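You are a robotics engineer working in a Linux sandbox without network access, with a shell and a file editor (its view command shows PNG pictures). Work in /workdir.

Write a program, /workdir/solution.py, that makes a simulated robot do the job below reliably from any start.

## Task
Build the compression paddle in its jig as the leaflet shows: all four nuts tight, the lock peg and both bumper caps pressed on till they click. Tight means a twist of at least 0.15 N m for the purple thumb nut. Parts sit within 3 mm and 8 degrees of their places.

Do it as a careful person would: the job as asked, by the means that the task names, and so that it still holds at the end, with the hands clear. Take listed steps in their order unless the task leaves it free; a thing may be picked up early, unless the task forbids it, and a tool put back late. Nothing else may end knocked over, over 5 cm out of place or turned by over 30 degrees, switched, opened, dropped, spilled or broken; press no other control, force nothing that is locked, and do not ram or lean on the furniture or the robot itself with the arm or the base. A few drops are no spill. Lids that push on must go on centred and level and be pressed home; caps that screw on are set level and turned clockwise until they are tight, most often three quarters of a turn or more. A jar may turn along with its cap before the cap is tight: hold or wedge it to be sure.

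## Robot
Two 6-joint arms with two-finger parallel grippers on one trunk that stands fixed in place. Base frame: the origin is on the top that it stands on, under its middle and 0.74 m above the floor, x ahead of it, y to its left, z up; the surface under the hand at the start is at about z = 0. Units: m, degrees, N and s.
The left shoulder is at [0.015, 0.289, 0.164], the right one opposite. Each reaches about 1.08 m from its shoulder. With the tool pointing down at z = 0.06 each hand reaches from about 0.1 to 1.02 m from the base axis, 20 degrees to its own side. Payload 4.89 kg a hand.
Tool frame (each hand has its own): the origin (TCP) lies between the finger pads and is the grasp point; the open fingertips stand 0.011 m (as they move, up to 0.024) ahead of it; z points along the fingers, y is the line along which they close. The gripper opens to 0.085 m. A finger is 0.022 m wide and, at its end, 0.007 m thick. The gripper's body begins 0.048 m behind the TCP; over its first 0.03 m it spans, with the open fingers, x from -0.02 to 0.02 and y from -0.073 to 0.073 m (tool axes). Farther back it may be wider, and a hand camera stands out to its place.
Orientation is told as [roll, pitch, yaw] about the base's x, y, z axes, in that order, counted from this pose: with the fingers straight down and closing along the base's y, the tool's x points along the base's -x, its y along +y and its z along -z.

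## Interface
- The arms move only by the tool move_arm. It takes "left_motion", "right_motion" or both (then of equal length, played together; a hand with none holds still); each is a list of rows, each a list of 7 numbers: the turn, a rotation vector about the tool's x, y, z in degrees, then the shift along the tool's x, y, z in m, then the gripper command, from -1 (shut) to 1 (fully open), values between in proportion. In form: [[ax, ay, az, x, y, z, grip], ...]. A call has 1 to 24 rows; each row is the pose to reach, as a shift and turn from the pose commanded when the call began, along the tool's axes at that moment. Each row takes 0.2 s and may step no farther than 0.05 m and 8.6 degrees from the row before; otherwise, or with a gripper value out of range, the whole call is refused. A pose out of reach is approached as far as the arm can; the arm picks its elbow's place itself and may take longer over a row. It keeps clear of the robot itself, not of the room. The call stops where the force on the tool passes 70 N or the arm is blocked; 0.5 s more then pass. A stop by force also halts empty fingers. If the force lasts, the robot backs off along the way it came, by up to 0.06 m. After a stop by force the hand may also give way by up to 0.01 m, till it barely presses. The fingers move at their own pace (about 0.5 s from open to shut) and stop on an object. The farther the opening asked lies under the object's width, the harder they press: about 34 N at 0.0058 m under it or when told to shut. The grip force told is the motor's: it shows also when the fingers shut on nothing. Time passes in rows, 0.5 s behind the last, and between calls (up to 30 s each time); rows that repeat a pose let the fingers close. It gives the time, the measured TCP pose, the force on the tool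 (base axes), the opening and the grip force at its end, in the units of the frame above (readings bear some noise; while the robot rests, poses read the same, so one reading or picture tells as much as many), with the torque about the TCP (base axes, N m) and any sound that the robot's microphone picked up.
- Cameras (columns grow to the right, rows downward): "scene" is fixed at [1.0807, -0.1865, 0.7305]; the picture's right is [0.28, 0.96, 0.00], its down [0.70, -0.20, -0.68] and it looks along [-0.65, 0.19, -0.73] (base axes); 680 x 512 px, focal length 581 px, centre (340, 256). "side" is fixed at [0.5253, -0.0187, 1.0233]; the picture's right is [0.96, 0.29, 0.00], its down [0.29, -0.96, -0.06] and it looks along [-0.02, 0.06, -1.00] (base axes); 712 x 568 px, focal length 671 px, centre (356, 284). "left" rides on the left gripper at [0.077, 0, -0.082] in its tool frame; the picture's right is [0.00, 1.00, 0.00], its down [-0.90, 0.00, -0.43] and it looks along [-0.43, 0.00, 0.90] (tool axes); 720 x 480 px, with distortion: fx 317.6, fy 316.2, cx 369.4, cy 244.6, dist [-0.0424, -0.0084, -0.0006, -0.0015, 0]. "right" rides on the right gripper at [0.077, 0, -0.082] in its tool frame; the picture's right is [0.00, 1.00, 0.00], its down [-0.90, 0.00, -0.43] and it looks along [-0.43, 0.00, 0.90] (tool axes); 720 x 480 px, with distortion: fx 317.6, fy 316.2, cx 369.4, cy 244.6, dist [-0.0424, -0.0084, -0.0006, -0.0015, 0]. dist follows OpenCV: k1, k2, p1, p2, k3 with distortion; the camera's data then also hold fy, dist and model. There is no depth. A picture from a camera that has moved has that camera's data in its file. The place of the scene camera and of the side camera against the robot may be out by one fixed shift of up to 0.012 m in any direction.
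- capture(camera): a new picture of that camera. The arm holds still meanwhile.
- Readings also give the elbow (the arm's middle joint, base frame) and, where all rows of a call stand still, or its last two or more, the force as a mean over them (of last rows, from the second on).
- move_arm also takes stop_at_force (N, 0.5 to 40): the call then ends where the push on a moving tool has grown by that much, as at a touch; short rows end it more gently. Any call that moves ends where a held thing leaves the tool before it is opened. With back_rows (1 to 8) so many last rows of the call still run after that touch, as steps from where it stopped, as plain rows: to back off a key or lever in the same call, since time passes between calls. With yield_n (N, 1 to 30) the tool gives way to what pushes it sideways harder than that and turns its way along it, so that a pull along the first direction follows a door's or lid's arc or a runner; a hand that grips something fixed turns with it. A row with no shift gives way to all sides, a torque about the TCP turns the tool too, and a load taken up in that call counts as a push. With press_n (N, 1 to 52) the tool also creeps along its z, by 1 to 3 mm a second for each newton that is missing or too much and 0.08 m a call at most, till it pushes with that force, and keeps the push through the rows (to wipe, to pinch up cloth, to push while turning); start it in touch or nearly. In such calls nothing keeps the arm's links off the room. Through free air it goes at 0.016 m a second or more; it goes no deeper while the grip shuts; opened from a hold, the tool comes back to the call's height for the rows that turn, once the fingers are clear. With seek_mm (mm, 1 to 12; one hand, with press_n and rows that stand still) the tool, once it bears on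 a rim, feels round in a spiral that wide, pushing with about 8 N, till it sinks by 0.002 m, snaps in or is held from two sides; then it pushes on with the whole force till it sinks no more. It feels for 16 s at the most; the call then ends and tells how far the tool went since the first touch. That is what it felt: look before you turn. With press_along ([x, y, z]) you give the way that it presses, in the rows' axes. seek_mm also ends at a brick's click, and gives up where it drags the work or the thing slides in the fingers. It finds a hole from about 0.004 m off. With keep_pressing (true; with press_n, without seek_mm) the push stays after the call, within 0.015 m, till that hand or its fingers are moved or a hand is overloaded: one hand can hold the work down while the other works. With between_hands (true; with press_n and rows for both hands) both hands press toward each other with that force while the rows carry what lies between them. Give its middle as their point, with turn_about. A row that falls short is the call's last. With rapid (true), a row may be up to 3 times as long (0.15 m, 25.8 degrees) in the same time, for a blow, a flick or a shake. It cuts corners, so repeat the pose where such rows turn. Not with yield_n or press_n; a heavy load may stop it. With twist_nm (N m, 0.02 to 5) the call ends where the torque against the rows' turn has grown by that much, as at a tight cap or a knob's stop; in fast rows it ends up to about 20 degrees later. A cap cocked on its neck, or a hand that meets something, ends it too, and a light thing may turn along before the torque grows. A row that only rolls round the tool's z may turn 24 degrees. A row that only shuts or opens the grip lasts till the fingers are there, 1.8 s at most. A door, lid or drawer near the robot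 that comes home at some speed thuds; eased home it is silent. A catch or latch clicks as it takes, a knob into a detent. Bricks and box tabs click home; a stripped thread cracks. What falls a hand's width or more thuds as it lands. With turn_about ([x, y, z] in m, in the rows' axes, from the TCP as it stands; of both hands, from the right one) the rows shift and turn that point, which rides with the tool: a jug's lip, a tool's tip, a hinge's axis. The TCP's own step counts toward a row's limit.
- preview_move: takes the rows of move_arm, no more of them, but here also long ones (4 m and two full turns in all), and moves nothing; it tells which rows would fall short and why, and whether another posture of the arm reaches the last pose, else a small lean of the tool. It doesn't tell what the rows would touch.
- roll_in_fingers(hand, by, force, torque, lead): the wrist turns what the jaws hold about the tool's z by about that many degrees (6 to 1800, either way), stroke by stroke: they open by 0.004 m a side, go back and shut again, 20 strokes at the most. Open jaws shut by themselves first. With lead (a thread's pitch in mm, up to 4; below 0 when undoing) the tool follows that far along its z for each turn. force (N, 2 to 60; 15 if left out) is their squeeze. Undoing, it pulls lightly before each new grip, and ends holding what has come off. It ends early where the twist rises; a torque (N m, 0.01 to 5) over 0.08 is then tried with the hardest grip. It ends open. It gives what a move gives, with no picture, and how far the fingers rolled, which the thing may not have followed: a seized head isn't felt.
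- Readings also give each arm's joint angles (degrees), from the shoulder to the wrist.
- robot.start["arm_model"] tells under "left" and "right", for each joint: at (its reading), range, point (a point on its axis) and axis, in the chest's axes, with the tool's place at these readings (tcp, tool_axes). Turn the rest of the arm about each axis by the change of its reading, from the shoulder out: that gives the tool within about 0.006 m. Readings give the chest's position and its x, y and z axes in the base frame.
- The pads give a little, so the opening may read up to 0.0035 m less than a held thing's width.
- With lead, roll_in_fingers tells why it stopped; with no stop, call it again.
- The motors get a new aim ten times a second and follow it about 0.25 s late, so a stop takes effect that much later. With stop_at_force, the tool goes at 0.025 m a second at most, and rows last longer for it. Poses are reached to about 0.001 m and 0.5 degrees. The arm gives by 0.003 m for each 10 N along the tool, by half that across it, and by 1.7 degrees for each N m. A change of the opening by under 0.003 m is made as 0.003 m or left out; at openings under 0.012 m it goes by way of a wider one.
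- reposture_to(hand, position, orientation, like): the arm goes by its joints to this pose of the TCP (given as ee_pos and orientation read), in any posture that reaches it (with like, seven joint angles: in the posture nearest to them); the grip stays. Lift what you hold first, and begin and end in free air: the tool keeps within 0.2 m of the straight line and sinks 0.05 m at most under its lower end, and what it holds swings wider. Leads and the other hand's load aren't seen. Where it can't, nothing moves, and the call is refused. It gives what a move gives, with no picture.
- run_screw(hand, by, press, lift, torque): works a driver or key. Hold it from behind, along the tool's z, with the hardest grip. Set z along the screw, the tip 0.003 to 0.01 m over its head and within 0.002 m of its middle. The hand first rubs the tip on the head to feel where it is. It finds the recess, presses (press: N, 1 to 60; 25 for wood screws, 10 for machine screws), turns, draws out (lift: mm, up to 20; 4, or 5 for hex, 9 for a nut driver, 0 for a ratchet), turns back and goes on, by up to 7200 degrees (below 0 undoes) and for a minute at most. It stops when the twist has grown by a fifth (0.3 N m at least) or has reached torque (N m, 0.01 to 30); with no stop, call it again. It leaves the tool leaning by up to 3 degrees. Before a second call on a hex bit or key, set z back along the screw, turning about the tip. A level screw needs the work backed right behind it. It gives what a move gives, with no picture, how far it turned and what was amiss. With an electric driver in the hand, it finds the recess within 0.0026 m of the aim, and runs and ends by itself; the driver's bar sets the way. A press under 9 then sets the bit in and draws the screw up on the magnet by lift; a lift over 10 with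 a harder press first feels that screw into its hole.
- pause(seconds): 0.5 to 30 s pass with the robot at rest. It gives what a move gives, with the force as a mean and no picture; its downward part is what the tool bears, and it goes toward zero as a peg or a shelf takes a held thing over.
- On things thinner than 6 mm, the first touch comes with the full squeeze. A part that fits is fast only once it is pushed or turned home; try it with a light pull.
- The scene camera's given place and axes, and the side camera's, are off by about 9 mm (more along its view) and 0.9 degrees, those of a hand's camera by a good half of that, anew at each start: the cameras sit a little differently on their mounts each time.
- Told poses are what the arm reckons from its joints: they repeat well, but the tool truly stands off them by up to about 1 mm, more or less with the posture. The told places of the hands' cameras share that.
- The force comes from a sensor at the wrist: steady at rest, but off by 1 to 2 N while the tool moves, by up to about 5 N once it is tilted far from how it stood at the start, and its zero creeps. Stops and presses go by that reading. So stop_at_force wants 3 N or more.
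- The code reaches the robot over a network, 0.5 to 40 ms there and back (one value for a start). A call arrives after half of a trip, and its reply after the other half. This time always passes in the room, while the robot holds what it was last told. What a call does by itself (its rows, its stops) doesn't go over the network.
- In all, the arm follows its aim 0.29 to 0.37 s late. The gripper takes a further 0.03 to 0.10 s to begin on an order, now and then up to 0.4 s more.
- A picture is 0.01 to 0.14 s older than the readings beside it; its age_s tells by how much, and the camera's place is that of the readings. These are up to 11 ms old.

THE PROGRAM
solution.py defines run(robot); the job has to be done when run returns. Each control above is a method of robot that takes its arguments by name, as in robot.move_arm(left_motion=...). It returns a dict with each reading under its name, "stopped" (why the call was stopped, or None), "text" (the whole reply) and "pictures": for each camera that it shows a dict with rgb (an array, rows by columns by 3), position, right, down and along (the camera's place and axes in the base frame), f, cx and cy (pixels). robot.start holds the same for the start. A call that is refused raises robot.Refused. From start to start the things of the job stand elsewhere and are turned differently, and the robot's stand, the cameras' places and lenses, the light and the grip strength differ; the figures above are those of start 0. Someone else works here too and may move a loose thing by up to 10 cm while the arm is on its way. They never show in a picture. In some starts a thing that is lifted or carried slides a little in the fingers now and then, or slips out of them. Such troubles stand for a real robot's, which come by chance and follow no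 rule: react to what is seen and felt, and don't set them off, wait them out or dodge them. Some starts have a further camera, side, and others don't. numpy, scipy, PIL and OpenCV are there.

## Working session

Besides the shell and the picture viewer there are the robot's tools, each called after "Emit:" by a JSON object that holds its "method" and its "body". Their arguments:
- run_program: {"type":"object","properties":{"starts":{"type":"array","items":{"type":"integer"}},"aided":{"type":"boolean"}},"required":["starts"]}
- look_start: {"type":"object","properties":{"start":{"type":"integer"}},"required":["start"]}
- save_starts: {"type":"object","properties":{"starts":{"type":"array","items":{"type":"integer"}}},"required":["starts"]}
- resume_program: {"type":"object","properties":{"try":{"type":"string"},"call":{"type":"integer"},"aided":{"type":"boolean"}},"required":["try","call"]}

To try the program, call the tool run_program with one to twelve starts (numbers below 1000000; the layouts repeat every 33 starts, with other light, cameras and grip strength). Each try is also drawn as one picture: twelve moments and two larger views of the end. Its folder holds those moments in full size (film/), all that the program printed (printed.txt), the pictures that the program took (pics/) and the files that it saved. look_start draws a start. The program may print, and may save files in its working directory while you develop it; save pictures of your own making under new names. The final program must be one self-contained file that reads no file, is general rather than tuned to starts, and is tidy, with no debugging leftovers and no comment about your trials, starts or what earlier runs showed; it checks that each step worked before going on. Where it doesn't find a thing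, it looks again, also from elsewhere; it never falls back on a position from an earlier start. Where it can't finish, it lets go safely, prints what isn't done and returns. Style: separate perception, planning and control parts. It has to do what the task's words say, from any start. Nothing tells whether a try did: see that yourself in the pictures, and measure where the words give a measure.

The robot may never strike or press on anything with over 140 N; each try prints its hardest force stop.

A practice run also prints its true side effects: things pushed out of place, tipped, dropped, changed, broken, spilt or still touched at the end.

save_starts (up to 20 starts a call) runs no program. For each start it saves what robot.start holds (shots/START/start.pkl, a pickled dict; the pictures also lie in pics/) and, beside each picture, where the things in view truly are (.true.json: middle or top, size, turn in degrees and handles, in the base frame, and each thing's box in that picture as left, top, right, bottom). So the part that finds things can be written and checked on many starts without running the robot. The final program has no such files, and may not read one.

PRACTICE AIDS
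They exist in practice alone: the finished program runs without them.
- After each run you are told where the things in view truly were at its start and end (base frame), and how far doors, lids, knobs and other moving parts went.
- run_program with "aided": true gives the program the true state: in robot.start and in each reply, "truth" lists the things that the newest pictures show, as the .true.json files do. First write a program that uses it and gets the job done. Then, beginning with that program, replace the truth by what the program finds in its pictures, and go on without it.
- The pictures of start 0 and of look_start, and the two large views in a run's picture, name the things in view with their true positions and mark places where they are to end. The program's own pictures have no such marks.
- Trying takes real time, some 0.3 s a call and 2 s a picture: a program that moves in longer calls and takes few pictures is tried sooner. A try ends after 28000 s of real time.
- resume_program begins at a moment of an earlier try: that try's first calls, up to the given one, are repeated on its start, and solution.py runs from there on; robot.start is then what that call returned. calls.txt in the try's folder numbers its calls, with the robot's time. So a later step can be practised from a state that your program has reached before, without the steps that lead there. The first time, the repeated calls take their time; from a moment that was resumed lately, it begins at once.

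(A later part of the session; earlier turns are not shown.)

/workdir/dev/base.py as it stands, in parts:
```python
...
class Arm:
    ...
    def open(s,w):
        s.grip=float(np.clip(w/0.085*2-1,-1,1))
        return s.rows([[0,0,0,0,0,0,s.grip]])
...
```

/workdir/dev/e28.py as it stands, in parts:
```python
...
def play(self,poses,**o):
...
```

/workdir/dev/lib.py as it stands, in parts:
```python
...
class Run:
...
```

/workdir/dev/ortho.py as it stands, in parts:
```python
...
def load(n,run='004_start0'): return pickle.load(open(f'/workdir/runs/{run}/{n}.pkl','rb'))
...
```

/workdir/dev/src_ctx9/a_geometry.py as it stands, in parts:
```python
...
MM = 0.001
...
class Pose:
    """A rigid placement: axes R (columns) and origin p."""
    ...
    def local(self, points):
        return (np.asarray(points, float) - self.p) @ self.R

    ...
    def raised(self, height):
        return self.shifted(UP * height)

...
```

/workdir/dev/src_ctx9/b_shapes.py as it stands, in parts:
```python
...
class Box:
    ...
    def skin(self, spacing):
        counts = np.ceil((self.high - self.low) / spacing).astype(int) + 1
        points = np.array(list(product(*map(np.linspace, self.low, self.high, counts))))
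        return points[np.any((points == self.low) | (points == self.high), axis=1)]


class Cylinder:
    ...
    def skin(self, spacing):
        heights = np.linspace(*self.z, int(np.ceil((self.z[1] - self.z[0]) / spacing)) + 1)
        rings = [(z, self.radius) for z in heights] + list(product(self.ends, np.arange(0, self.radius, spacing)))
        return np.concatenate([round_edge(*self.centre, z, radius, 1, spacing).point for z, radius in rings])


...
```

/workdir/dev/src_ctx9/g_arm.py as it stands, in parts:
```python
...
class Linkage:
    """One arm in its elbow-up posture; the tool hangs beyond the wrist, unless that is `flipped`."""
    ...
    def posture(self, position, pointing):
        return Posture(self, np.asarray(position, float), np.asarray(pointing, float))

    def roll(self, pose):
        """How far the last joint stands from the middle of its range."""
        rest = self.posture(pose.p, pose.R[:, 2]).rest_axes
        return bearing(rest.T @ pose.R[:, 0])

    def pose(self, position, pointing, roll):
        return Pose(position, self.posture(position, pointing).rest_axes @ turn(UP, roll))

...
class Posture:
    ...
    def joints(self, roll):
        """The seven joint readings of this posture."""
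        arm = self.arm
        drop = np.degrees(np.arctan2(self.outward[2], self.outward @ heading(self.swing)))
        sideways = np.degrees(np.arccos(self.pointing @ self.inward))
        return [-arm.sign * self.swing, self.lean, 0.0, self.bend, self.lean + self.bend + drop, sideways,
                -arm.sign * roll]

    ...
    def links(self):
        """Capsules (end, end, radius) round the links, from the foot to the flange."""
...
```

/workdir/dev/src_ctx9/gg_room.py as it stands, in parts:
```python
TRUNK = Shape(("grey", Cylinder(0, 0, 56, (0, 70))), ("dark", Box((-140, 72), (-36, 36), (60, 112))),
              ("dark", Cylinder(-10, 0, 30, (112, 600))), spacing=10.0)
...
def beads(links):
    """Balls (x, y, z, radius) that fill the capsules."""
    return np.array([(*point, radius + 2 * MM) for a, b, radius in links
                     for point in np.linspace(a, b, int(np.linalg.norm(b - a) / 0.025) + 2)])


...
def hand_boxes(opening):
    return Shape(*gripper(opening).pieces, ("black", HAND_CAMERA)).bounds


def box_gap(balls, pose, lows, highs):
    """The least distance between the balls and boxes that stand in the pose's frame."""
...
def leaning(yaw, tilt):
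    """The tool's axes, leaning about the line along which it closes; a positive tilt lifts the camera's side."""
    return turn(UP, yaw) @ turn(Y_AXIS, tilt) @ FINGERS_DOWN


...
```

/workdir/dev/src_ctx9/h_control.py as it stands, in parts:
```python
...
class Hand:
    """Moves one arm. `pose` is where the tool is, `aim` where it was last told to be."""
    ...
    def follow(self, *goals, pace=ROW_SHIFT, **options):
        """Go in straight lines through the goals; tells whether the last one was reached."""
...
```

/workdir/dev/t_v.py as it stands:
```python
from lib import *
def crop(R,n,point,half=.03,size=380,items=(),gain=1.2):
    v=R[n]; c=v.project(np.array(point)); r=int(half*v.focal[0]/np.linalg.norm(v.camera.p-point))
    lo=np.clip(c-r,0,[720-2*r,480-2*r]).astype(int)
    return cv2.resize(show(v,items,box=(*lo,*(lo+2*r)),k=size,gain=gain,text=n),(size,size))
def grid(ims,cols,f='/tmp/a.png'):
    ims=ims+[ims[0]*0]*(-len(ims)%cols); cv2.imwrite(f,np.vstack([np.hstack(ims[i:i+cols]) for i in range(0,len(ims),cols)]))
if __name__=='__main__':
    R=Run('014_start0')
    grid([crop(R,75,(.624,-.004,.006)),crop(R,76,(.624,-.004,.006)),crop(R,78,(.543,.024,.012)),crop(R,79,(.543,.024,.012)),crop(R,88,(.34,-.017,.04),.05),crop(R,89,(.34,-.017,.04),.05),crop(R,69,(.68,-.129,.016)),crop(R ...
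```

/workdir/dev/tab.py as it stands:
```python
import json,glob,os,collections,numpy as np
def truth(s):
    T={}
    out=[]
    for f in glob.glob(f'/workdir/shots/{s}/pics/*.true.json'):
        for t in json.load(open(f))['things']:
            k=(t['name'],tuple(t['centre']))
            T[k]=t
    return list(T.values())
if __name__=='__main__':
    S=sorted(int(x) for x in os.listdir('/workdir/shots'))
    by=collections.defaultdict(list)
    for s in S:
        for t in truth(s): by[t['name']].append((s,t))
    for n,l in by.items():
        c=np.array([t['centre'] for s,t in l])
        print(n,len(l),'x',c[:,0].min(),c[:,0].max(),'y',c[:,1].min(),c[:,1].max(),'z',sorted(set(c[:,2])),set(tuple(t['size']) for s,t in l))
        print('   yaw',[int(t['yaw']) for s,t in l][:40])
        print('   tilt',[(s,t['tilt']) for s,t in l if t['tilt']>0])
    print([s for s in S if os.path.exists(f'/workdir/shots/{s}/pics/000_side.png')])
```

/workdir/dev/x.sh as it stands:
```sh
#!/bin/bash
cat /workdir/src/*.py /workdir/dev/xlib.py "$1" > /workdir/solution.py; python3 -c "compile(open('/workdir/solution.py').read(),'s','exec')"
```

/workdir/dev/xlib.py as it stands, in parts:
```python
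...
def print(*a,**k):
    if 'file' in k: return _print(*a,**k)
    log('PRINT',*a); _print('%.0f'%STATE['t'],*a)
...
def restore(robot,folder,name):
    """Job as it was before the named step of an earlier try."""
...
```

```bash
cd /workdir; grep "~" runs/044_start1040/log.txt | cut -c1-600; cat > dev/t_self2.py <<'E'
from t_v import *
R=Run('035_start1040'); st=pickle.load(open(R.f+'/start.pkl','rb'))
arm=Linkage(st,'left'); arm.flipped=False
print({k:v for k,v in vars(arm).items() if k!='ranges'})
aim=Pose(*pickle.load(open('/workdir/runs/036_start1040/case.pkl','rb'))['aim'])
def segd(a,b):
    A=np.linspace(a[0],a[1],40);Bb=np.linspace(b[0],b[1],40)
    return np.linalg.norm(A[:,None]-Bb[None],axis=2).min()-a[2]-b[2]
def pairs(p):
    P=arm.posture(p.p,p.R[:,2]); L=P.links(); out={}
    for i in range(3):
        for j in range(4,8):
            if (i,j)!=(2,4): out['%d-%d'%(i,j)]=round(segd(L[i],L[j])*1000)
    for j in (6,7): out['4-%d'%j]=round(segd(L[4],L[j])*1000)
    out['trunk']=round(min(np.linalg.norm(beads([l])[:,None,:3]-TRUNK.skin[None],axis=2).min()-l[2] for l in L[2:])*1000)
    for i in range(5): out['h%d'%i]=round(box_gap(beads([L[i]]),p,*hand_boxes(.085))*1000)
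    return out
if __name__=='__main__':
  for h in np.arange(0,.09,.01):
    p=aim.raised(h); P=arm.posture(p.p,p.R[:,2]); print('%.0f'%(h*1000),np.round(P.joints(arm.roll(p)),1),P.wrist*1000,P.hub*1000); print('    ',pairs(p))
E
cd dev; python3 t_self2.py
```

```text
1108.0    ~ left [223.9 151.4 122. ] F [  93.6  -60.5 -106.1] M [-453. -939.  115.] w68.0 g0 the left wrist leant on something, up to 212 N stops so far: 1, the hardest at 494 N stopped in row 4 (left hand): the force on the tool passed its limit at 494 N (the readings are from after the stop); the commanded pose is now the measured one
{'sign': 1, 'base': array([0.06, 0.42, 0.16]), 'shoulder_offset': np.float64(0.13801684), 'elbow_offset': np.float64(0.00701349999999997), 'wrist_offset': np.float64(0.13401570000000002), 'upper': np.float64(0.42499953557499753), 'fore': np.float64(0.39190733639909014), 'wrist': np.float64(0.10005619999999998), 'tool': np.float64(0.24211254000000001), 'flipped': False}
0 [ 74.8  18.1   0.  156.1 181.5 153.8 -98.2] [-24.29 219.07 177.97] [  1.74 123.3  190.73]
     {'0-4': 58, '0-5': 58, '0-6': 92, '0-7': 165, '1-4': 68, '1-5': 66, '1-6': 51, '1-7': 166, '2-5': 57, '2-6': 43, '2-7': 145, '4-6': 41, '4-7': 29, 'trunk': 47, 'h0': 20, 'h1': 20, 'h2': 20, 'h3': 20, 'h4': 19}
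10 [ 74.8  14.8   0.  155.9 178.  153.8 -98.2] [-24.29 219.07 187.97] [  1.74 123.3  200.73]
     {'0-4': 58, '0-5': 58, '0-6': 92, '0-7': 165, '1-4': 69, '1-5': 67, '1-6': 52, '1-7': 167, '2-5': 58, '2-6': 44, '2-7': 148, '4-6': 41, '4-7': 29, 'trunk': 47, 'h0': 20, 'h1': 20, 'h2': 20, 'h3': 20, 'h4': 19}
20 [ 74.8  11.5   0.  155.7 174.6 153.8 -98.2] [-24.29 219.07 197.97] [  1.74 123.3  210.73]
     {'0-4': 59, '0-5': 58, '0-6': 93, '0-7': 165, '1-4': 71, '1-5': 69, '1-6': 54, '1-7': 169, '2-5': 59, '2-6': 45, '2-7': 152, '4-6': 41, '4-7': 29, 'trunk': 47, 'h0': 20, 'h1': 20, 'h2': 20, 'h3': 20, 'h4': 19}
30 [ 74.8   8.4   0.  155.4 171.1 153.8 -98.2] [-24.29 219.07 207.97] [  1.74 123.3  220.73]
     {'0-4': 60, '0-5': 59, '0-6': 93, '0-7': 165, '1-4': 73, '1-5': 71, '1-6': 56, '1-7': 170, '2-5': 61, '2-6': 47, '2-7': 156, '4-6': 41, '4-7': 29, 'trunk': 47, 'h0': 20, 'h1': 20, 'h2': 20, 'h3': 20, 'h4': 19}
40 [ 74.8   5.3   0.  155.  167.6 153.8 -98.2] [-24.29 219.07 217.97] [  1.74 123.3  230.73]
     {'0-4': 61, '0-5': 61, '0-6': 95, '0-7': 165, '1-4': 76, '1-5': 74, '1-6': 59, '1-7': 171, '2-5': 64, '2-6': 49, '2-7': 160, '4-6': 41, '4-7': 29, 'trunk': 47, 'h0': 20, 'h1': 20, 'h2': 20, 'h3': 20, 'h4': 19}
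50 [ 74.8   2.4   0.  154.5 164.2 153.8 -98.2] [-24.29 219.07 227.97] [  1.74 123.3  240.73]
     {'0-4': 63, '0-5': 63, '0-6': 97, '0-7': 165, '1-4': 79, '1-5': 77, '1-6': 63, '1-7': 173, '2-5': 67, '2-6': 52, '2-7': 165, '4-6': 41, '4-7': 29, 'trunk': 47, 'h0': 20, 'h1': 20, 'h2': 20, 'h3': 20, 'h4': 19}
60 [ 74.8  -0.4   0.  153.9 160.9 153.8 -98.2] [-24.29 219.07 237.97] [  1.74 123.3  250.73]
     {'0-4': 66, '0-5': 66, '0-6': 99, '0-7': 165, '1-4': 83, '1-5': 81, '1-6': 67, '1-7': 174, '2-5': 70, '2-6': 55, '2-7': 169, '4-6': 41, '4-7': 29, 'trunk': 47, 'h0': 20, 'h1': 20, 'h2': 20, 'h3': 20, 'h4': 19}
70 [ 74.8  -3.1   0.  153.3 157.6 153.8 -98.2] [-24.29 219.07 247.97] [  1.74 123.3  260.73]
     {'0-4': 69, '0-5': 69, '0-6': 101, '0-7': 166, '1-4': 87, '1-5': 85, '1-6': 71, '1-7': 175, '2-5': 74, '2-6': 59, '2-7': 173, '4-6': 41, '4-7': 29, 'trunk': 47, 'h0': 20, 'h1': 20, 'h2': 20, 'h3': 20, 'h4': 19}
80 [ 74.8  -5.6   0.  152.6 154.4 153.8 -98.2] [-24.29 219.07 257.97] [  1.74 123.3  270.73]
     {'0-4': 73, '0-5': 73, '0-6': 105, '0-7': 167, '1-4': 91, '1-5': 90, '1-6': 76, '1-7': 177, '2-5': 78, '2-6': 63, '2-7': 178, '4-6': 41, '4-7': 29, 'trunk': 47, 'h0': 20, 'h1': 20, 'h2': 20, 'h3': 20, 'h4': 19}
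```

View /workdir/runs/044_start1040/film.png

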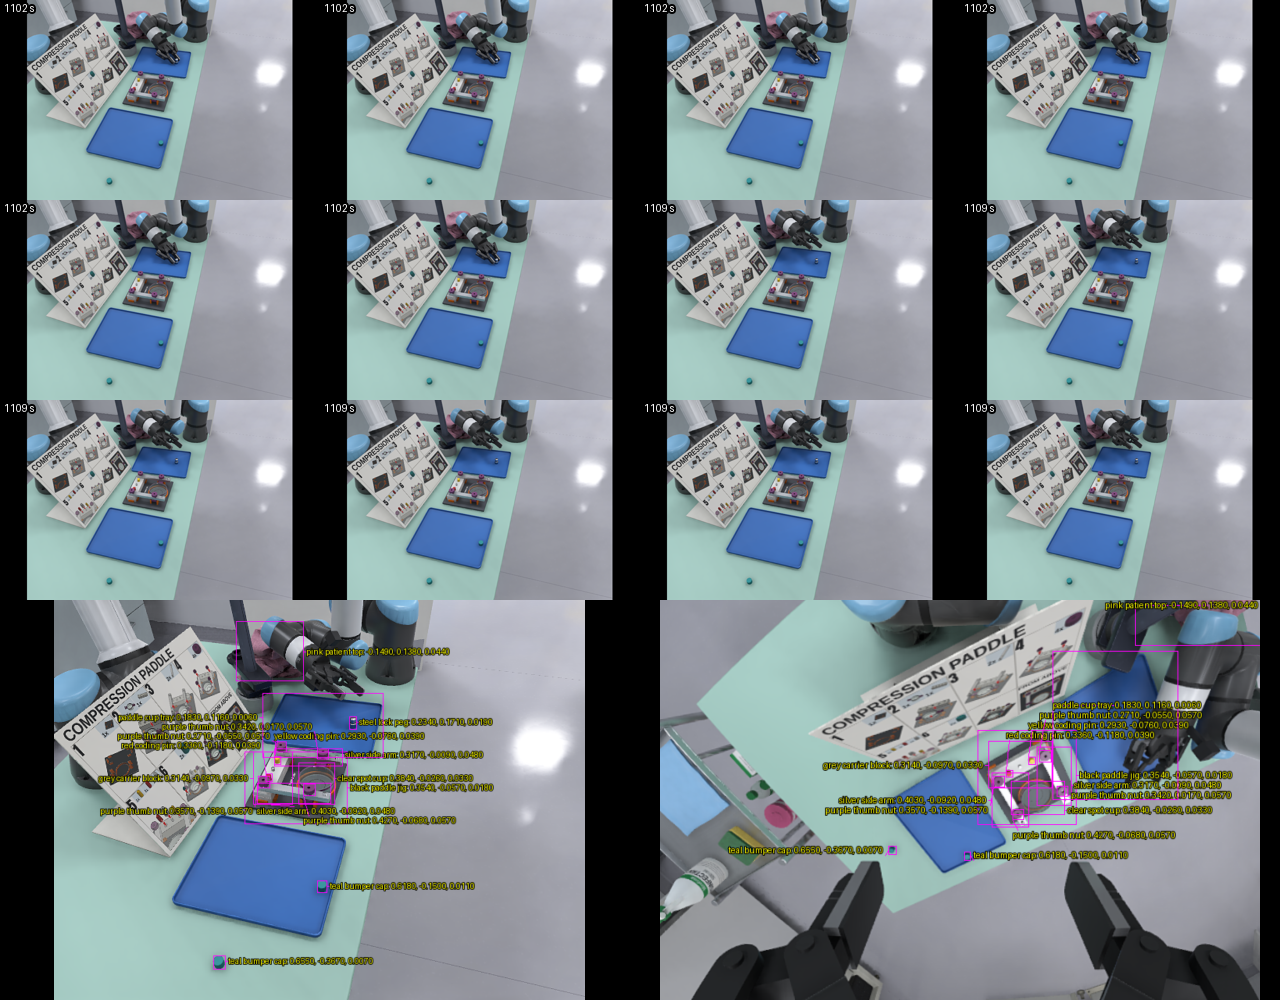

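```bash
cd /workdir; cat > dev/e26.py <<'E'
def run(robot):
    job=restore(robot,'035_start1040','lock peg'); h=job.hand; h.aim=h.pose; arm=h.arm; aim=h.aim
    for grip,hs in [(.03,[10,20,30,40,50,60,70,80,80,80]),(.085,[10,20,30,40,50,60,70,80,80,80]),(.03,[20,40,60,80,80,80]),(.03,[40]),(.03,[40,80]),(.03,[40,80,80,80]),(.085,[40,80,80,80])]:
        h.grip=grip; t=STATE['t']
        ok=h.play([aim.raised(z*MM) for z in hs]); dt=STATE['t']-t; j0=STATE['j']; r=robot.pause(seconds=0.5)
        print(grip,hs,ok,'%.1f'%dt,h.pose.p*1000,j0,r['left_joint angles'])
        if not ok: return
        h.grip=0.03; h.follow(aim,pace=0.008)
_r2=Hand.read
def read(self,reply):
    STATE['j']=reply.get('left_joint angles'); return _r2(self,reply)
Hand.read=read
E
dev/x.sh dev/e26.py
```

```text
(no output)
```

Emit:
{"method": "resume_program", "body": {"try": "035_start1040", "call": 245, "aided": true}}

```text
start 1040: the program ran to its end; ended at 1115 s after 6 calls; force stops 1, the hardest at 199 N; side effects: sp tray r is still touched; sp peg is still touched; pressed on the robot itself with the arm or base; picture: runs/045_start1040/film.png
truly, at the start (base frame, m): black paddle jig middle [0.354, -0.056, 0.018], turned 135.0 degrees; grey carrier block middle [0.457, -0.295, 0.027], turned 135.0 degrees; clear spot cup middle [0.086, 0.097, 0.027], turned 134.0 degrees; silver side arm middle [0.497, -0.233, 0.014], turned -135.0 degrees; red coding pin middle [0.474, 0.067, 0.012], turned 136.0 degrees; silver side arm middle [0.538, -0.192, 0.014], turned -135.0 degrees; yellow coding pin middle [0.6, -0.212, 0.016], turned 36.0 degrees; purple thumb nut middle [0.249, 0.09, 0.011], turned 137.0 degrees; purple thumb nut middle [0.143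, 0.146, 0.011], turned -6.0 degrees; purple thumb nut middle [0.295, 0.14, 0.011], turned 137.0 degrees; purple thumb nut middle [0.228, 0.212, 0.011], turned 75.0 degrees; teal bumper cap middle [0.655, -0.367, 0.007], turned 142.0 degrees; teal bumper cap middle [0.618, -0.15, 0.011], turned 122.0 degrees; steel lock peg middle [0.187, 0.257, 0.013], turned 37.0 degrees; paddle leaflet middle [0.195, -0.268, 0.133], turned 129.0 degrees; paddle arm tray middle [0.526, -0.225, 0.006], turned 135.0 degrees
truly, at the end (base frame, m): black paddle jig middle [0.354, -0.057, 0.018], turned 135.0 degrees; grey carrier block middle [0.314, -0.097, 0.033], turned 135.0 degrees; clear spot cup middle [0.384, -0.026, 0.033], turned 135.0 degrees; silver side arm middle [0.403, -0.092, 0.048], turned 135.0 degrees; red coding pin middle [0.336, -0.118, 0.039], turned 62.0 degrees; silver side arm middle [0.317, -0.009, 0.048], turned 135.0 degrees; yellow coding pin middle [0.293, -0.076, 0.039], turned -24.0 degrees; purple thumb nut middle [0.357, -0.139, 0.057], turned 112.0 degrees; purple thumb nut middle [0.427, -0.068, 0.057], turned 28.0 degrees; purple thumb nut middle [0.271, -0.055, 0.057], turned 97.0 degrees; purple thumb nut middle [0.342, 0.017, 0.057], turned 42.0 degrees; teal bumper cap middle [0.655, -0.367, 0.007], turned 142.0 degrees; teal bumper cap middle [0.618, -0.15, 0.011], turned 122.0 degrees; steel lock peg middle [0.236, 0.171, 0.019], turned -145.0 degrees; paddle cup tray middle [0.183, 0.116, 0.006], turned 137.0 degrees; paddle leaflet middle [0.195, -0.268, 0.133], turned 129.0 degrees
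1107 0.03 [10, 20, 30, 40, 50, 60, 70, 80, 80, 80] True 2.7 [214.9 167.4 164.6] [74.8, -5.6, 0.0, 152.6, 154.3, 153.8, -98.1] [74.8, -5.6, 0.0, 152.6, 154.3, 153.8, -98.1]
1114 0.085 [10, 20, 30, 40, 50, 60, 70, 80, 80, 80] False 2.8 [258.5 129.3  69.3] [73.1, 46.4, 0.0, 145.0, 208.1, 172.0, -57.2] [73.1, 46.2, 0.0, 145.1, 208.1, 171.9, -57.4]
```

```bash
cd /workdir; cat > dev/e26.py <<'E'
def run(robot):
    job=restore(robot,'035_start1040','lock peg'); h=job.hand; h.aim=h.pose; arm=h.arm; aim=h.aim
    for i,(grip,z) in enumerate([(.05,0),(.07,0),(.085,0),(.085,5),(.085,10),(.085,20),(.085,30),(.085,40),(.085,50),(.085,60),(.085,70),(.085,80)]):
        h.grip=grip; t=STATE['t']
        ok=h.play([aim.raised(z*MM)]); dt=STATE['t']-t
        print(grip,z,ok,'%.1f'%dt,h.pose.p*1000,STATE['j'],h.force,'%.1f'%(h.opening*1000))
        if i in (2,5,7) or not ok:
            for c in ('scene','side'): cv2.imwrite('a%d_%s.png'%(i,c),robot.capture(camera=c)['pictures'][c]['rgb'][...,::-1])
        if not ok: return
_r2=Hand.read
def read(self,reply):
    STATE['j']=reply.get('left_joint angles'); return _r2(self,reply)
Hand.read=read
E
dev/x.sh dev/e26.py
```

```text
(no output)
```

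Emit:
{"method": "resume_program", "body": {"try": "035_start1040", "call": 245, "aided": true}}

```text
start 1040: the program ran to its end; ended at 1109 s after 6 calls; force stops 1, the hardest at 385 N; side effects: pressed on the robot itself with the arm or base; picture: runs/046_start1040/film.png
truly, at the start (base frame, m): black paddle jig middle [0.354, -0.056, 0.018], turned 135.0 degrees; grey carrier block middle [0.457, -0.295, 0.027], turned 135.0 degrees; clear spot cup middle [0.086, 0.097, 0.027], turned 134.0 degrees; silver side arm middle [0.497, -0.233, 0.014], turned -135.0 degrees; red coding pin middle [0.474, 0.067, 0.012], turned 136.0 degrees; silver side arm middle [0.538, -0.192, 0.014], turned -135.0 degrees; yellow coding pin middle [0.6, -0.212, 0.016], turned 36.0 degrees; purple thumb nut middle [0.249, 0.09, 0.011], turned 137.0 degrees; purple thumb nut middle [0.143, 0.146, 0.011], turned -6.0 degrees; purple thumb nut middle [0.295, 0.14, 0.011], turned 137.0 degrees; purple thumb nut middle [0.228, 0.212, 0.011], turned 75.0 degrees; teal bumper cap middle [0.655, -0.367, 0.007], turned 142.0 degrees; teal bumper cap middle [0.618, -0.15, 0.011], turned 122.0 degrees; steel lock peg middle [0.187, 0.257, 0.013], turned 37.0 degrees; paddle leaflet middle [0.195, -0.268, 0.133], turned 129.0 degrees; paddle arm tray middle [0.526, -0.225, 0.006], turned 135.0 degrees
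truly, at the end (base frame, m): black paddle jig middle [0.354, -0.057, 0.018], turned 135.0 degrees; grey carrier block middle [0.314, -0.097, 0.033], turned 135.0 degrees; clear spot cup middle [0.384, -0.026, 0.033], turned 135.0 degrees; silver side arm middle [0.403, -0.092, 0.048], turned 135.0 degrees; red coding pin middle [0.336, -0.118, 0.039], turned 62.0 degrees; silver side arm middle [0.317, -0.009, 0.048], turned 135.0 degrees; yellow coding pin middle [0.293, -0.076, 0.039], turned -24.0 degrees; purple thumb nut middle [0.357, -0.139, 0.057], turned 112.0 degrees; purple thumb nut middle [0.427, -0.068, 0.057], turned 28.0 degrees; purple thumb nut middle [0.271, -0.055, 0.057], turned 97.0 degrees; purple thumb nut middle [0.342, 0.017, 0.057], turned 42.0 degrees; teal bumper cap middle [0.655, -0.367, 0.007], turned 142.0 degrees; teal bumper cap middle [0.618, -0.15, 0.011], turned 122.0 degrees; steel lock peg middle [0.229, 0.195, 0.014], turned 178.0 degrees; paddle cup tray middle [0.178, 0.116, 0.006], turned 136.0 degrees; paddle leaflet middle [0.195, -0.268, 0.133], turned 129.0 degrees
1106 0.05 0 True 1.1 [214.9 167.1  84.5] [74.8, 18.1, 0.0, 156.1, 181.3, 153.8, -98.0] [ 1.1  3.4 -1.2] 49.6
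1107 0.07 0 True 1.2 [215.3 167.   83.3] [74.9, 18.9, 0.0, 156.0, 182.2, 154.1, -97.7] [ 3.1  0.8 -7.8] 70.3
1109 0.085 0 False 2.0 [310.1 141.9  62. ] [64.4, 38.2, 0.0, 141.6, 172.1, 172.5, -61.4] [ 28.  -35.2 220.6] 72.5
```

```bash
cd /workdir; grep -n "def gripper" -B12 -A22 src/*.py | cut -d- -f3- | cut -c1-160; grep "~" runs/046_start1040/log.txt | cut -c1-400;  python3 -c "
import cv2,numpy as np
c=cv2.imread('runs/036_start1040/a_scene.png');d=cv2.imread('runs/036_start1040/a_side.png')
a=cv2.imread('runs/039_start1040/a0_scene.png');b=cv2.imread('runs/039_start1040/a0_side.png')
f=lambda im,box:cv2.resize(im[box[1]:box[3],box[0]:box[2]],(640,560),interpolation=cv2.INTER_CUBIC)
cv2.imwrite('/tmp/a.png',np.vstack([np.hstack([f(c,(270,0,450,158)),f(d,(472,330,712,540))]),np.hstack([f(a,(270,0,450,158)),f(b,(472,330,712,540))])]))"
```

```text
# ---------------------------------------------------------------------------
# Perception: pictures of a hand camera
# ---------------------------------------------------------------------------
def fingertip_reach(opening):
    """How far the fingertips stand ahead of the tool's origin."""
    return float(np.interp(opening, [0.0, 0.02, 0.04, 0.06, 0.085], [0.024, 0.024, 0.0225, 0.0188, 0.011]))


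src/c_view.py:11:def gripper(opening):
    """The gripper's body and fingers in the tool's frame."""
    gap, ahead = opening / MM / 2, fingertip_reach(opening) / MM
    boxes = [Box((-20, 20), (-58 - gap / 2.8, 58 + gap / 2.8), (-80, -48)), Box((-38, 38), (-42, 42), (-140, -74))]
    for side in SIDES:
        boxes += [Box((-11, 11), (side * gap, side * (gap + 7.5)), (ahead - 38, ahead)),
                  Box((-14, 14), (side * (gap + 4), side * (gap + 16)), (ahead - 40, ahead - 15)),
                  Box((-20, 20), (side * (gap - 1), side * (gap + 32)), (-56, ahead - 37))]
    return Shape(*(("black", box) for box in boxes))


class Lens:
    """A hand camera's place on its tool and its colour balance; both are measured during the job."""
    NOMINAL = Pose([0.077, 0, -0.082], np.c_[Y_AXIS, unit([-0.9026, 0, -0.4305]), unit([-0.4305, 0, 0.9026])])

    def __init__(self):
        self.mount, self.gain = self.NOMINAL, np.ones(3)


class View:
    """One picture, with the pose of the tool and the opening of its fingers."""

    def __init__(self, picture, tool, opening, lens):
1108.8    ~ left [310.1 141.9  62. ] F [ 28.  -35.2 220.6] M [ 866. 1348.  180.] w72.5 g0 the left wrist leant on something, up to 422 N hardest press of base, trunk or arm so far: 291 N stops so far: 1, the hardest at 385 N stopped in row 1 (left hand): the force on the tool passed its limit at 385 N (the readings are from after the stop); the commanded pose is now the measured one
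```

View /tmp/a.png

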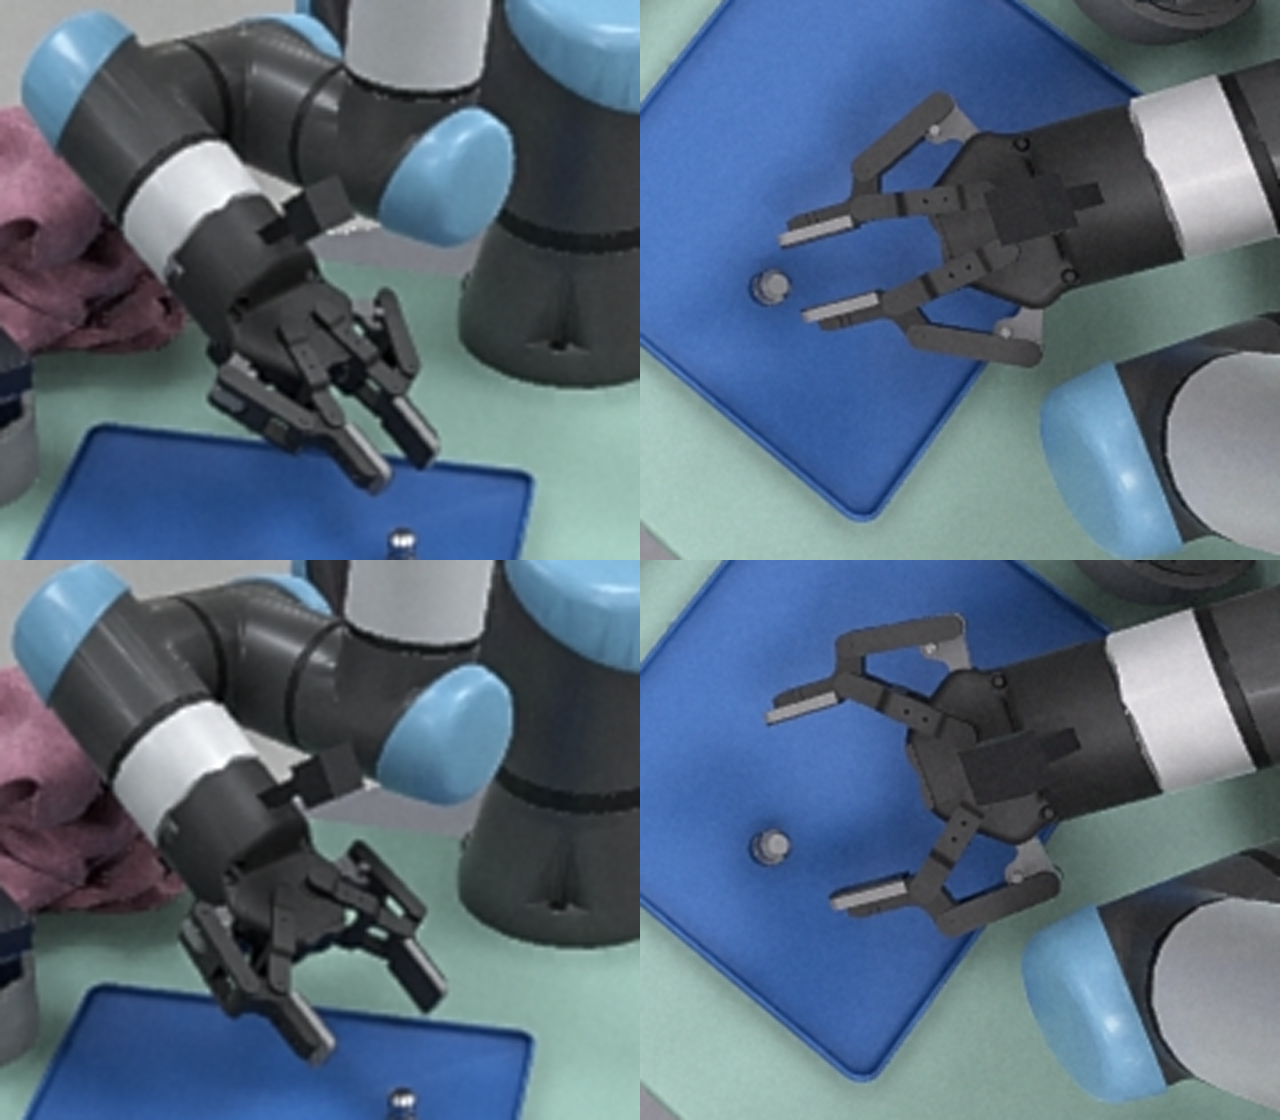

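```bash
cd /workdir; cat > dev/t_self3.py <<'E'
from t_self2 import *
import t_self2
def hg(p,op,i):
    L=arm.posture(p.p,p.R[:,2]).links(); b=beads([L[i]]); pts=p.local(b[:,:3]); lows,highs=hand_boxes(op)
    outside=np.maximum(np.maximum(lows[:,None]-pts,pts-highs[:,None]),0)
    return (np.sqrt((outside**2).sum(-1).min(0))-b[:,3]).min()*1000
for op in (.03,.05,.07,.085): print(op,[round(hg(aim,op,i)) for i in range(7)])
print('1037 poses')
for pos,yaw,tilt,op in [((204.9,272.6,116.9),-142,-30,.085),((202.9,272.1,146.6),-142,-30,.085),((205.4,269.3,99.2),-142,-30,.085),((212.3,275.7,89.7),-142,-30,.03)]:
    p=Pose(np.array(pos)*MM,leaning(yaw,tilt)); print(np.round(arm.posture(p.p,p.R[:,2]).joints(arm.roll(p))),[round(hg(p,op,i)) for i in range(7)],pairs(p))
E
cd dev; python3 t_self3.py; cat t_plan.py
```

```text
{'sign': 1, 'base': array([0.06, 0.42, 0.16]), 'shoulder_offset': np.float64(0.13801684), 'elbow_offset': np.float64(0.00701349999999997), 'wrist_offset': np.float64(0.13401570000000002), 'upper': np.float64(0.42499953557499753), 'fore': np.float64(0.39190733639909014), 'wrist': np.float64(0.10005619999999998), 'tool': np.float64(0.24211254000000001), 'flipped': False}
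0.03 [145, 156, 188, 295, 21, 16, 56]
0.05 [141, 153, 188, 295, 21, 14, 56]
0.07 [137, 149, 188, 295, 20, 11, 56]
0.085 [135, 147, 188, 295, 19, 9, 56]
1037 poses
[ -15.  -35.    0.  146.   83.   79. -160.] [61, 6, 14, 380, 124, 71, 56] {'0-4': 110, '0-5': 113, '0-6': 149, '0-7': 109, '1-4': 136, '1-5': 138, '1-6': 138, '1-7': 57, '2-5': 120, '2-6': 113, '2-7': 62, '4-6': 41, '4-7': 74, 'trunk': 153, 'h0': 20, 'h1': 6, 'h2': 14, 'h3': 20, 'h4': 20}
[ -15.  -37.    0.  142.   77.   79. -160.] [59, 3, 7, 369, 124, 71, 56] {'0-4': 131, '0-5': 137, '0-6': 171, '0-7': 114, '1-4': 159, '1-5': 163, '1-6': 163, '1-7': 67, '2-5': 140, '2-6': 134, '2-7': 72, '4-6': 41, '4-7': 74, 'trunk': 157, 'h0': 20, 'h1': 3, 'h2': 7, 'h3': 20, 'h4': 20}
[ -15.  -33.    0.  148.   87.   79. -159.] [63, 13, 20, 387, 125, 70, 56] {'0-4': 97, '0-5': 99, '0-6': 136, '0-7': 109, '1-4': 123, '1-5': 123, '1-6': 122, '1-7': 54, '2-5': 107, '2-6': 100, '2-7': 59, '4-6': 41, '4-7': 74, 'trunk': 154, 'h0': 20, 'h1': 13, 'h2': 20, 'h3': 20, 'h4': 20}
[ -16.  -30.    0.  148.   90.   79. -160.] [77, 29, 35, 392, 123, 71, 56] {'0-4': 93, '0-5': 95, '0-6': 132, '0-7': 112, '1-4': 119, '1-5': 119, '1-6': 118, '1-7': 57, '2-5': 104, '2-6': 96, '2-7': 62, '4-6': 41, '4-7': 74, 'trunk': 146, 'h0': 20, 'h1': 22, 'h2': 30, 'h3': 20, 'h4': 20}
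from lib import *
from tab import truth
import time
KN={'spot cup':CUP,'block':BLOCK,'side arm':ARM,'nut':NUT,'cap':CAP,'red':RED_PIN,'yellow':YELLOW_PIN,'peg':PEG}
def bench_of(T):
    B=Bench()
    for t in T:
        n=t['name']; c=np.array(t['centre'])
        if 'jig' in n: B.built['jig']=Part(JIG,Pose.level((*c[:2],0),t['yaw']))
        elif 'tray' in n: B.trays.append(Pose.level((*c[:2],0),t['yaw']))
        elif 'leaf' in n: B.leaflet=Pose.level((*c[:2],0),t['yaw']+180)@Pose((0,.0965,0))
    if B.leaflet is None: B.leaflet=Pose.level(B.jig.p+heading(225)*.135,-45)
    for t in T:
        for k,kind in KN.items():
            if k in t['name'] and 'tray' not in t['name']:
                c=t['centre']; lying=t['tilt']>45
                B.loose.append(Part(kind,resting(kind,np.array(c),B.floor(c),t['yaw']+(90 if kind is ARM else 0),kind.lying_tilt if lying else 0)))
    L=B.leaflet; e=B.jig.p
    B.table=cv2.convexHull(L.at([[-.7,-.3,0],[.7,-.3,0],[.7,.40,0],[-.7,.40,0]])[:,:2].astype(np.float32))
    return B
def sim(s,verbose=False,move=None):
    st=pickle.load(open(f'/workdir/shots/{s}/start.pkl','rb')); arm,other=Linkage(st,'left'),Linkage(st,'right'); P=other.parked(); OL=other.posture(P.p,P.R[:,2]).links()
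    B=bench_of(truth(s)); now=arm.pose(B.jig.p+UP*.14,-UP,0); out=[]; t0=time.time()
    for step in STEPS:
        c=[p for p in B.loose if p.kind is step.kind]
        if not c: out.append(step.name+' MISSING'); B.built[step.name]=Part(step.kind,step.seat(B)); continue
        part=c[0]
        if move: move(B,part,arm,OL)
        for k in range(4):
            room=Room(arm,B,OL,part); tr=Planner(room,now,[]).plan(part,step)
            if tr is None: out.append(f'{step.name} NOPLAN {part.centre*1000} t{part.pose.tilt:.0f}'); break
            g=tr.grasp; full=Room(arm,B,OL); vp=full.viewpoint(part.centre,now,0.085,[],g.tool)
            place=tr.goal@g.held.inverse(); hov=place.raised(step.entry+.015 if tr.final else .03)
            r=[vp and full.route(now,vp,FULL_OPENING),vp and full.route(vp,g.tool.raised(HOVER),g.opening),room.route(g.tool.raised(HOVER),hov,g.width,Part(part.kind,g.held))]
            pl=Planner(room,now,[]); ga,gb=pl.access(g.tool,g.width,g.opening),pl.access(place,g.width,g.opening)
            odd=not tr.final or not g.plain or ga<.0025 or gb<.0015 or not all(r)
            if odd and not (part.kind is PEG and g.tip>89 and all(r) and min(ga,gb)>=.0025): out.append(f"{part.kind.name}{'' if tr.final else '*'}[t{g.tilt} h{g.height} s{g.shift} tip{g.tip:.0f} b{g.bite*1000:.0f} {ga*1000:.0f}/{gb*1000:.0f}]"+('' if all(r) else f' NOROUTE{[bool(x) for x in r]}'))
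            now=place.raised(HOVER); part.pose=tr.goal
            if tr.final: break
        else: out.append(step.name+' LOOP')
        B.loose.remove(part); B.built[step.name]=Part(step.kind,step.seat(B))
    print(s,'%.0fs'%(time.time()-t0),' '.join(out),flush=True)
if __name__=='__main__':
    for s in map(int,sys.argv[1:]): sim(s)
```

```bash
cd /workdir; for s in 1000 1028 1029 1031; do echo "== $s"; awk '/STEP cup/{f=1} /STEP block/{f=0} f' runs/035_start$s/log.txt | grep -v "look \|recognised\|sharpen" | cut -c1-230; done; echo; for f in runs/035_start*/log.txt; do awk '/STEP cup/{f=1} /STEP block/{f=0} f' $f | grep "held" | head -1; done; echo old;  for f in runs/02[245]_start*/log.txt; do awk '/STEP cup/{f=1} /STEP block/{f=0} f' $f | grep "held\|PRINT" | tr '\n' ' '; echo; done | cut -c1-150
```

```text
== 1000
  39.2 STEP cup loose 13 call 25
  68.0  pick cup [137.2  85.1  18. ] t0 q0.71 | true-est [-0.2 -0.1] z0.0 tilt 0 yaw157 tilt0 h14.0 s0.0 open85 tip0 roll149
  78.7  held w79.9 g17
  82.6   jig share 1.00 n146 in tool [-0.3 -0.3  0.2] tilt 0
  82.6   refit jig d [0.1 0.1 0. ] 0.0 deg share 1.00 n146  true-est [0.1 0.5] z-0.0 tilt 0
  84.0    ~ left [384.2 -25.9  51.2] F [ 0.  -0.3 -0.3] M [ 5. -1.  3.] w82.8 g0 stopped in row 4 (left hand): TOUCH
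  84.0   lowered, off goal [-0.   0.1 14.6] F [ 0.  -0.3 -0.3]
  85.3 PRINT cup: the part left the fingers
  90.9   jig share 0.95 n514 
  90.9   refit cup d [ 0.1  1.  -0. ] -0.1 deg share 0.84 n220  true-est [-0.3  0. ] z0.0 tilt 0
  97.2   jig share 0.99 n512 
  97.2   refit cup d [-0.  -0.6 -0. ] 0.0 deg share 0.81 n205  true-est [-0.3  0.7] z0.0 tilt 0
== 1028
  40.0 STEP cup loose 13 call 25
  68.8  pick cup [115.4  53.1  18. ] t0 q0.75 | true-est [ 0.6 -0.1] z0.0 tilt 0 yaw167 tilt-15 h14.0 s0.0 open85 tip0 roll141
  79.0    ~ left [115.6  52.8  92.9] F [-0.4 -1.2 -0.5] M [17. -4. -5.] w75.1 g0 stopped in row 5 (left hand): the held thing left the tool; the commanded pose is now the measured one
  79.0 PRINT cup: the part left the fingers
 103.3  pick cup [114.8  52.3  18. ] t0 q0.65 | true-est [1.2 0.7] z-0.0 tilt 0 yaw166 tilt-15 h14.0 s0.0 open85 tip0 roll141
 113.3    ~ left [115.5  52.5  93.4] F [-0.9 -1.4 -1.4] M [22. -9. -6.] w75.1 g0 stopped in row 5 (left hand): the held thing left the tool; the commanded pose is now the measured one
 113.3 PRINT cup: the part left the fingers
 148.0  pick cup [114.4  51.8  18. ] t0 q0.67 | true-est [0.6 0.2] z-0.0 tilt 0 yaw165 tilt-15 h14.0 s0.0 open85 tip0 roll142
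 158.1  held w79.9 g19
 162.2   jig share 0.89 n129 in tool [ 0.6 -0.8 -0.2] tilt 0
 162.2   refit jig d [ 0.1 -0.1  0. ] 0.0 deg share 0.89 n129  true-est [1.1 0.2] z-0.0 tilt 0
 166.0    ~ left [383.6 -26.8  38.9] F [-0.2 -1.9  0.2] M [26. -6. -8.] w79.9 g19 stopped in row 9 (left hand): TOUCH
 166.0   lowered, off goal [-0.1  0.1 -0.1] F [-0.2 -1.9  0.2]
 173.4   jig share 0.96 n521 
 173.4   refit cup d [-0.3  0.  -0. ] 0.0 deg share 0.81 n215  true-est [1.  0.8] z0.0 tilt 0
== 1029
  40.3 STEP cup loose 13 call 25
  68.0  pick cup [116.8  84.1  18. ] t0 q0.79 | true-est [ 0.2 -0.1] z0.0 tilt 0 yaw169 tilt0 h14.0 s0.0 open85 tip0 roll134
  78.3    ~ left [116.7  83.9  90.7] F [ 0.  -0.3 -1.3] M [ 4.  1. -1.] w75.2 g0 stopped in row 5 (left hand): the held thing left the tool; the commanded pose is now the measured one
  78.3 PRINT cup: the part left the fingers
 101.0  pick cup [116.8  82.8  18. ] t0 q0.79 | true-est [0.2 0.2] z0.0 tilt 0 yaw347 tilt0 h14.0 s0.0 open85 tip0 roll-45
 111.5  held w80.1 g23
 115.4   jig share 0.99 n147 in tool [-0.   0.3  1.3] tilt 0
 115.4   refit jig d [ 0.  -0.3  0. ] 0.0 deg share 1.00 n146  true-est [0.6 0.2] z-0.0 tilt 0
 119.1    ~ left [361.3 -64.   37.4] F [ 0.1 -0.1 -0.3] M [-1. -5.  1.] w80.1 g24 stopped in row 8 (left hand): TOUCH
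 119.1   lowered, off goal [-0.1 -0.2  0.8] F [ 0.1 -0.1 -0.3]
 126.0   jig share 0.97 n508 
 126.0   refit cup d [-0.3 -0.1 -0. ] -0.3 deg share 0.85 n213  true-est [ 0.9 -0.1] z-0.0 tilt 0
== 1031
  83.7 STEP cup loose 14 call 50
 111.0  pick cup [137.6 134.7  18. ] t0 q0.79 | true-est [0.4 0.3] z0.0 tilt 0 yaw152 tilt0 h14.0 s0.0 open85 tip0 roll160
 121.8  held w77.1 g19
 129.4   jig share 1.00 n132 in tool [0.6 0.1 0.7] tilt 0
 129.4   refit jig d [-0.   0.1  0. ] -0.0 deg share 0.99 n132  true-est [-0.2  0.2] z-0.0 tilt 0
 132.5    ~ left [403.   19.   43.4] F [ 0.7  0.3 -0.1] M [-5. 10.  1.] w77.1 g19 stopped in row 5 (left hand): TOUCH
 132.5   lowered, off goal [ 0.5 -0.3  6.8] F [ 0.7  0.3 -0.1]
 134.6   jig share 0.99 n133 in tool [0.8 0.4 5.8] tilt 1
 134.6   refit jig d [-0.  -0.2 -0. ] 0.0 deg share 0.99 n133  true-est [-0.2  0.4] z-0.0 tilt 0
 137.9    ~ left [403.1  19.   41.5] F [0.1 0.  0.3] M [-3. -5.  2.] w77.1 g18 stopped in row 6 (left hand): TOUCH
 137.9   lowered, off goal [ 0.6 -0.1  4.9] F [0.1 0.  0.3]
 140.0   jig share 1.00 n136 in tool [0.7 0.1 5.2] tilt 1
 140.0   refit jig d [0.1 0.1 0. ] -0.0 deg share 1.00 n136  true-est [-0.3  0.3] z-0.0 tilt 0
 143.3    ~ left [402.2  19.2  41.6] F [1.1 0.4 0.6] M [-8. 11.  3.] w77.1 g19 stopped in row 6 (left hand): TOUCH
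 143.3   lowered, off goal [-0.4  0.   5. ] F [1.1 0.4 0.6]
 144.3 PRINT cup: the part does not go in
 144.3  set_down at [179.3 133.7   4. ] tilt 0
 154.4    ~ left [179.  133.4  35.7] F [0.  0.2 0.6] M [-9.  9.  2.] w77.1 g19 stopped in row 2 (left hand): TOUCH
 154.4   lowered, off goal [-0.3 -0.3  5.1] F [0.  0.2 0.6]
 166.0  pick cup [180.  133.5  18. ] t0 q0.90 | true-est [-0.   0.5] z0.0 tilt 0 yaw167 tilt0 h14.0 s0.0 open85 tip0 roll151
 176.7    ~ left [180.2 133.5  90.8] F [ 0.2  0.4 -0.1] M [-8.  3.  0.] w74.8 g0 stopped in row 5 (left hand): the held thing left the tool; the commanded pose is now the measured one
 176.7 PRINT cup: the part left the fingers
 199.4  pick cup [182.3 141.4  18. ] t0 q0.73 | true-est [-0.3 -0.4] z0.0 tilt 0 yaw348 tilt0 h14.0 s0.0 open85 tip0 roll-28
 209.8  held w79.9 g18
 213.5   jig share 0.98 n161 in tool [0.4 0.3 0.4] tilt 0
 213.5   refit jig d [ 0.1 -0.1 -0. ] 0.1 deg share 0.98 n161  true-est [-0.4  0.4] z-0.0 tilt 0
 217.3    ~ left [403.2  18.9  37.3] F [ 0.4 -0.2  0.4] M [0. 2. 2.] w79.9 g18 stopped in row 9 (left hand): TOUCH
 217.3   lowered, off goal [ 0.6 -0.3  0.7] F [ 0.4 -0.2  0.4]
 224.4   jig share 0.96 n512 
 224.4   refit cup d [ 0.6  0.1 -0. ] -0.0 deg share 0.85 n221  true-est [-0.2 -0.3] z-0.0 tilt 0

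  78.7  held w79.9 g17
 122.5  held w77.2 g20
  80.1  held w77.2 g18
  79.9  held w77.1 g18
  79.0    ~ left [115.6  52.8  92.9] F [-0.4 -1.2 -0.5] M [17. -4. -5.] w75.1 g0 stopped in row 5 (left hand): the held thing left the tool; the commanded pose is now the measured one
  78.3    ~ left [116.7  83.9  90.7] F [ 0.  -0.3 -1.3] M [ 4.  1. -1.] w75.2 g0 stopped in row 5 (left hand): the held thing left the tool; the commanded pose is now the measured one
 121.8  held w77.1 g19
  79.9  held w77.2 g17
  87.7  held w80.0 g20
  78.5  held w77.2 g19
  76.7  held w80.0 g18
  80.7  held w77.3 g20
old
  75.8  held w80.0 g22 
  80.5  held w80.0 g17 
  75.3  held w77.3 g17 
  74.1  held w77.2 g18 
  74.5  held w79.9 g26 
  76.9  held w77.2 g17 
  74.0  held w77.3 g18 
  75.3  held w77.1 g18 
  94.5  held w80.1 g17  111.7 PRINT cup: the part does not go in  142.5  held w80.1 g17 
  74.6  held w77.3 g18 
  75.0  held w80.0 g18 
  77.2  held w77.2 g20 
  78.8  held w77.3 g18 
  81.5  held w77.2 g18 
  80.1  held w77.3 g17 
  83.2  held w79.9 g18 
  78.4  held w77.1 g19 
 175.2  held w77.3 g17 
  87.2  held w79.9 g20 
  78.5  held w77.2 g19 
  80.5  held w80.0 g18 
  81.4  held w77.3 g19 
  82.0  held w77.2 g19 
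  80.7  held w77.0 g20 
  79.9  held w79.9 g18 
  80.7  held w77.1 g20 
  78.8  held w80.1 g21 
  77.1    ~ left [148.9  96.5  90.5] F [-0.1  0.2 -0.6] M [-2. -2. -1.] w74.4 g0 stopped in row 5 (left hand): the held thing left the tool; the comma
  78.0  held w79.9 g21 
  77.1  held w80.1 g18 
 120.7  held w77.2 g20 
  79.0  held w77.2 g19 
  78.8    ~ left [133.7  84.7  90.6] F [ 0.2 -0.3 -0.2] M [ 4.  3. -1.] w74.5 g0 stopped in row 5 (left hand): the held thing left the tool; the comma
  78.0  held w77.1 g18 
  98.4  held w77.1 g21  120.7 PRINT cup: the part does not go in  150.9  held w80.1 g20 
  79.0  held w79.9 g21 
```

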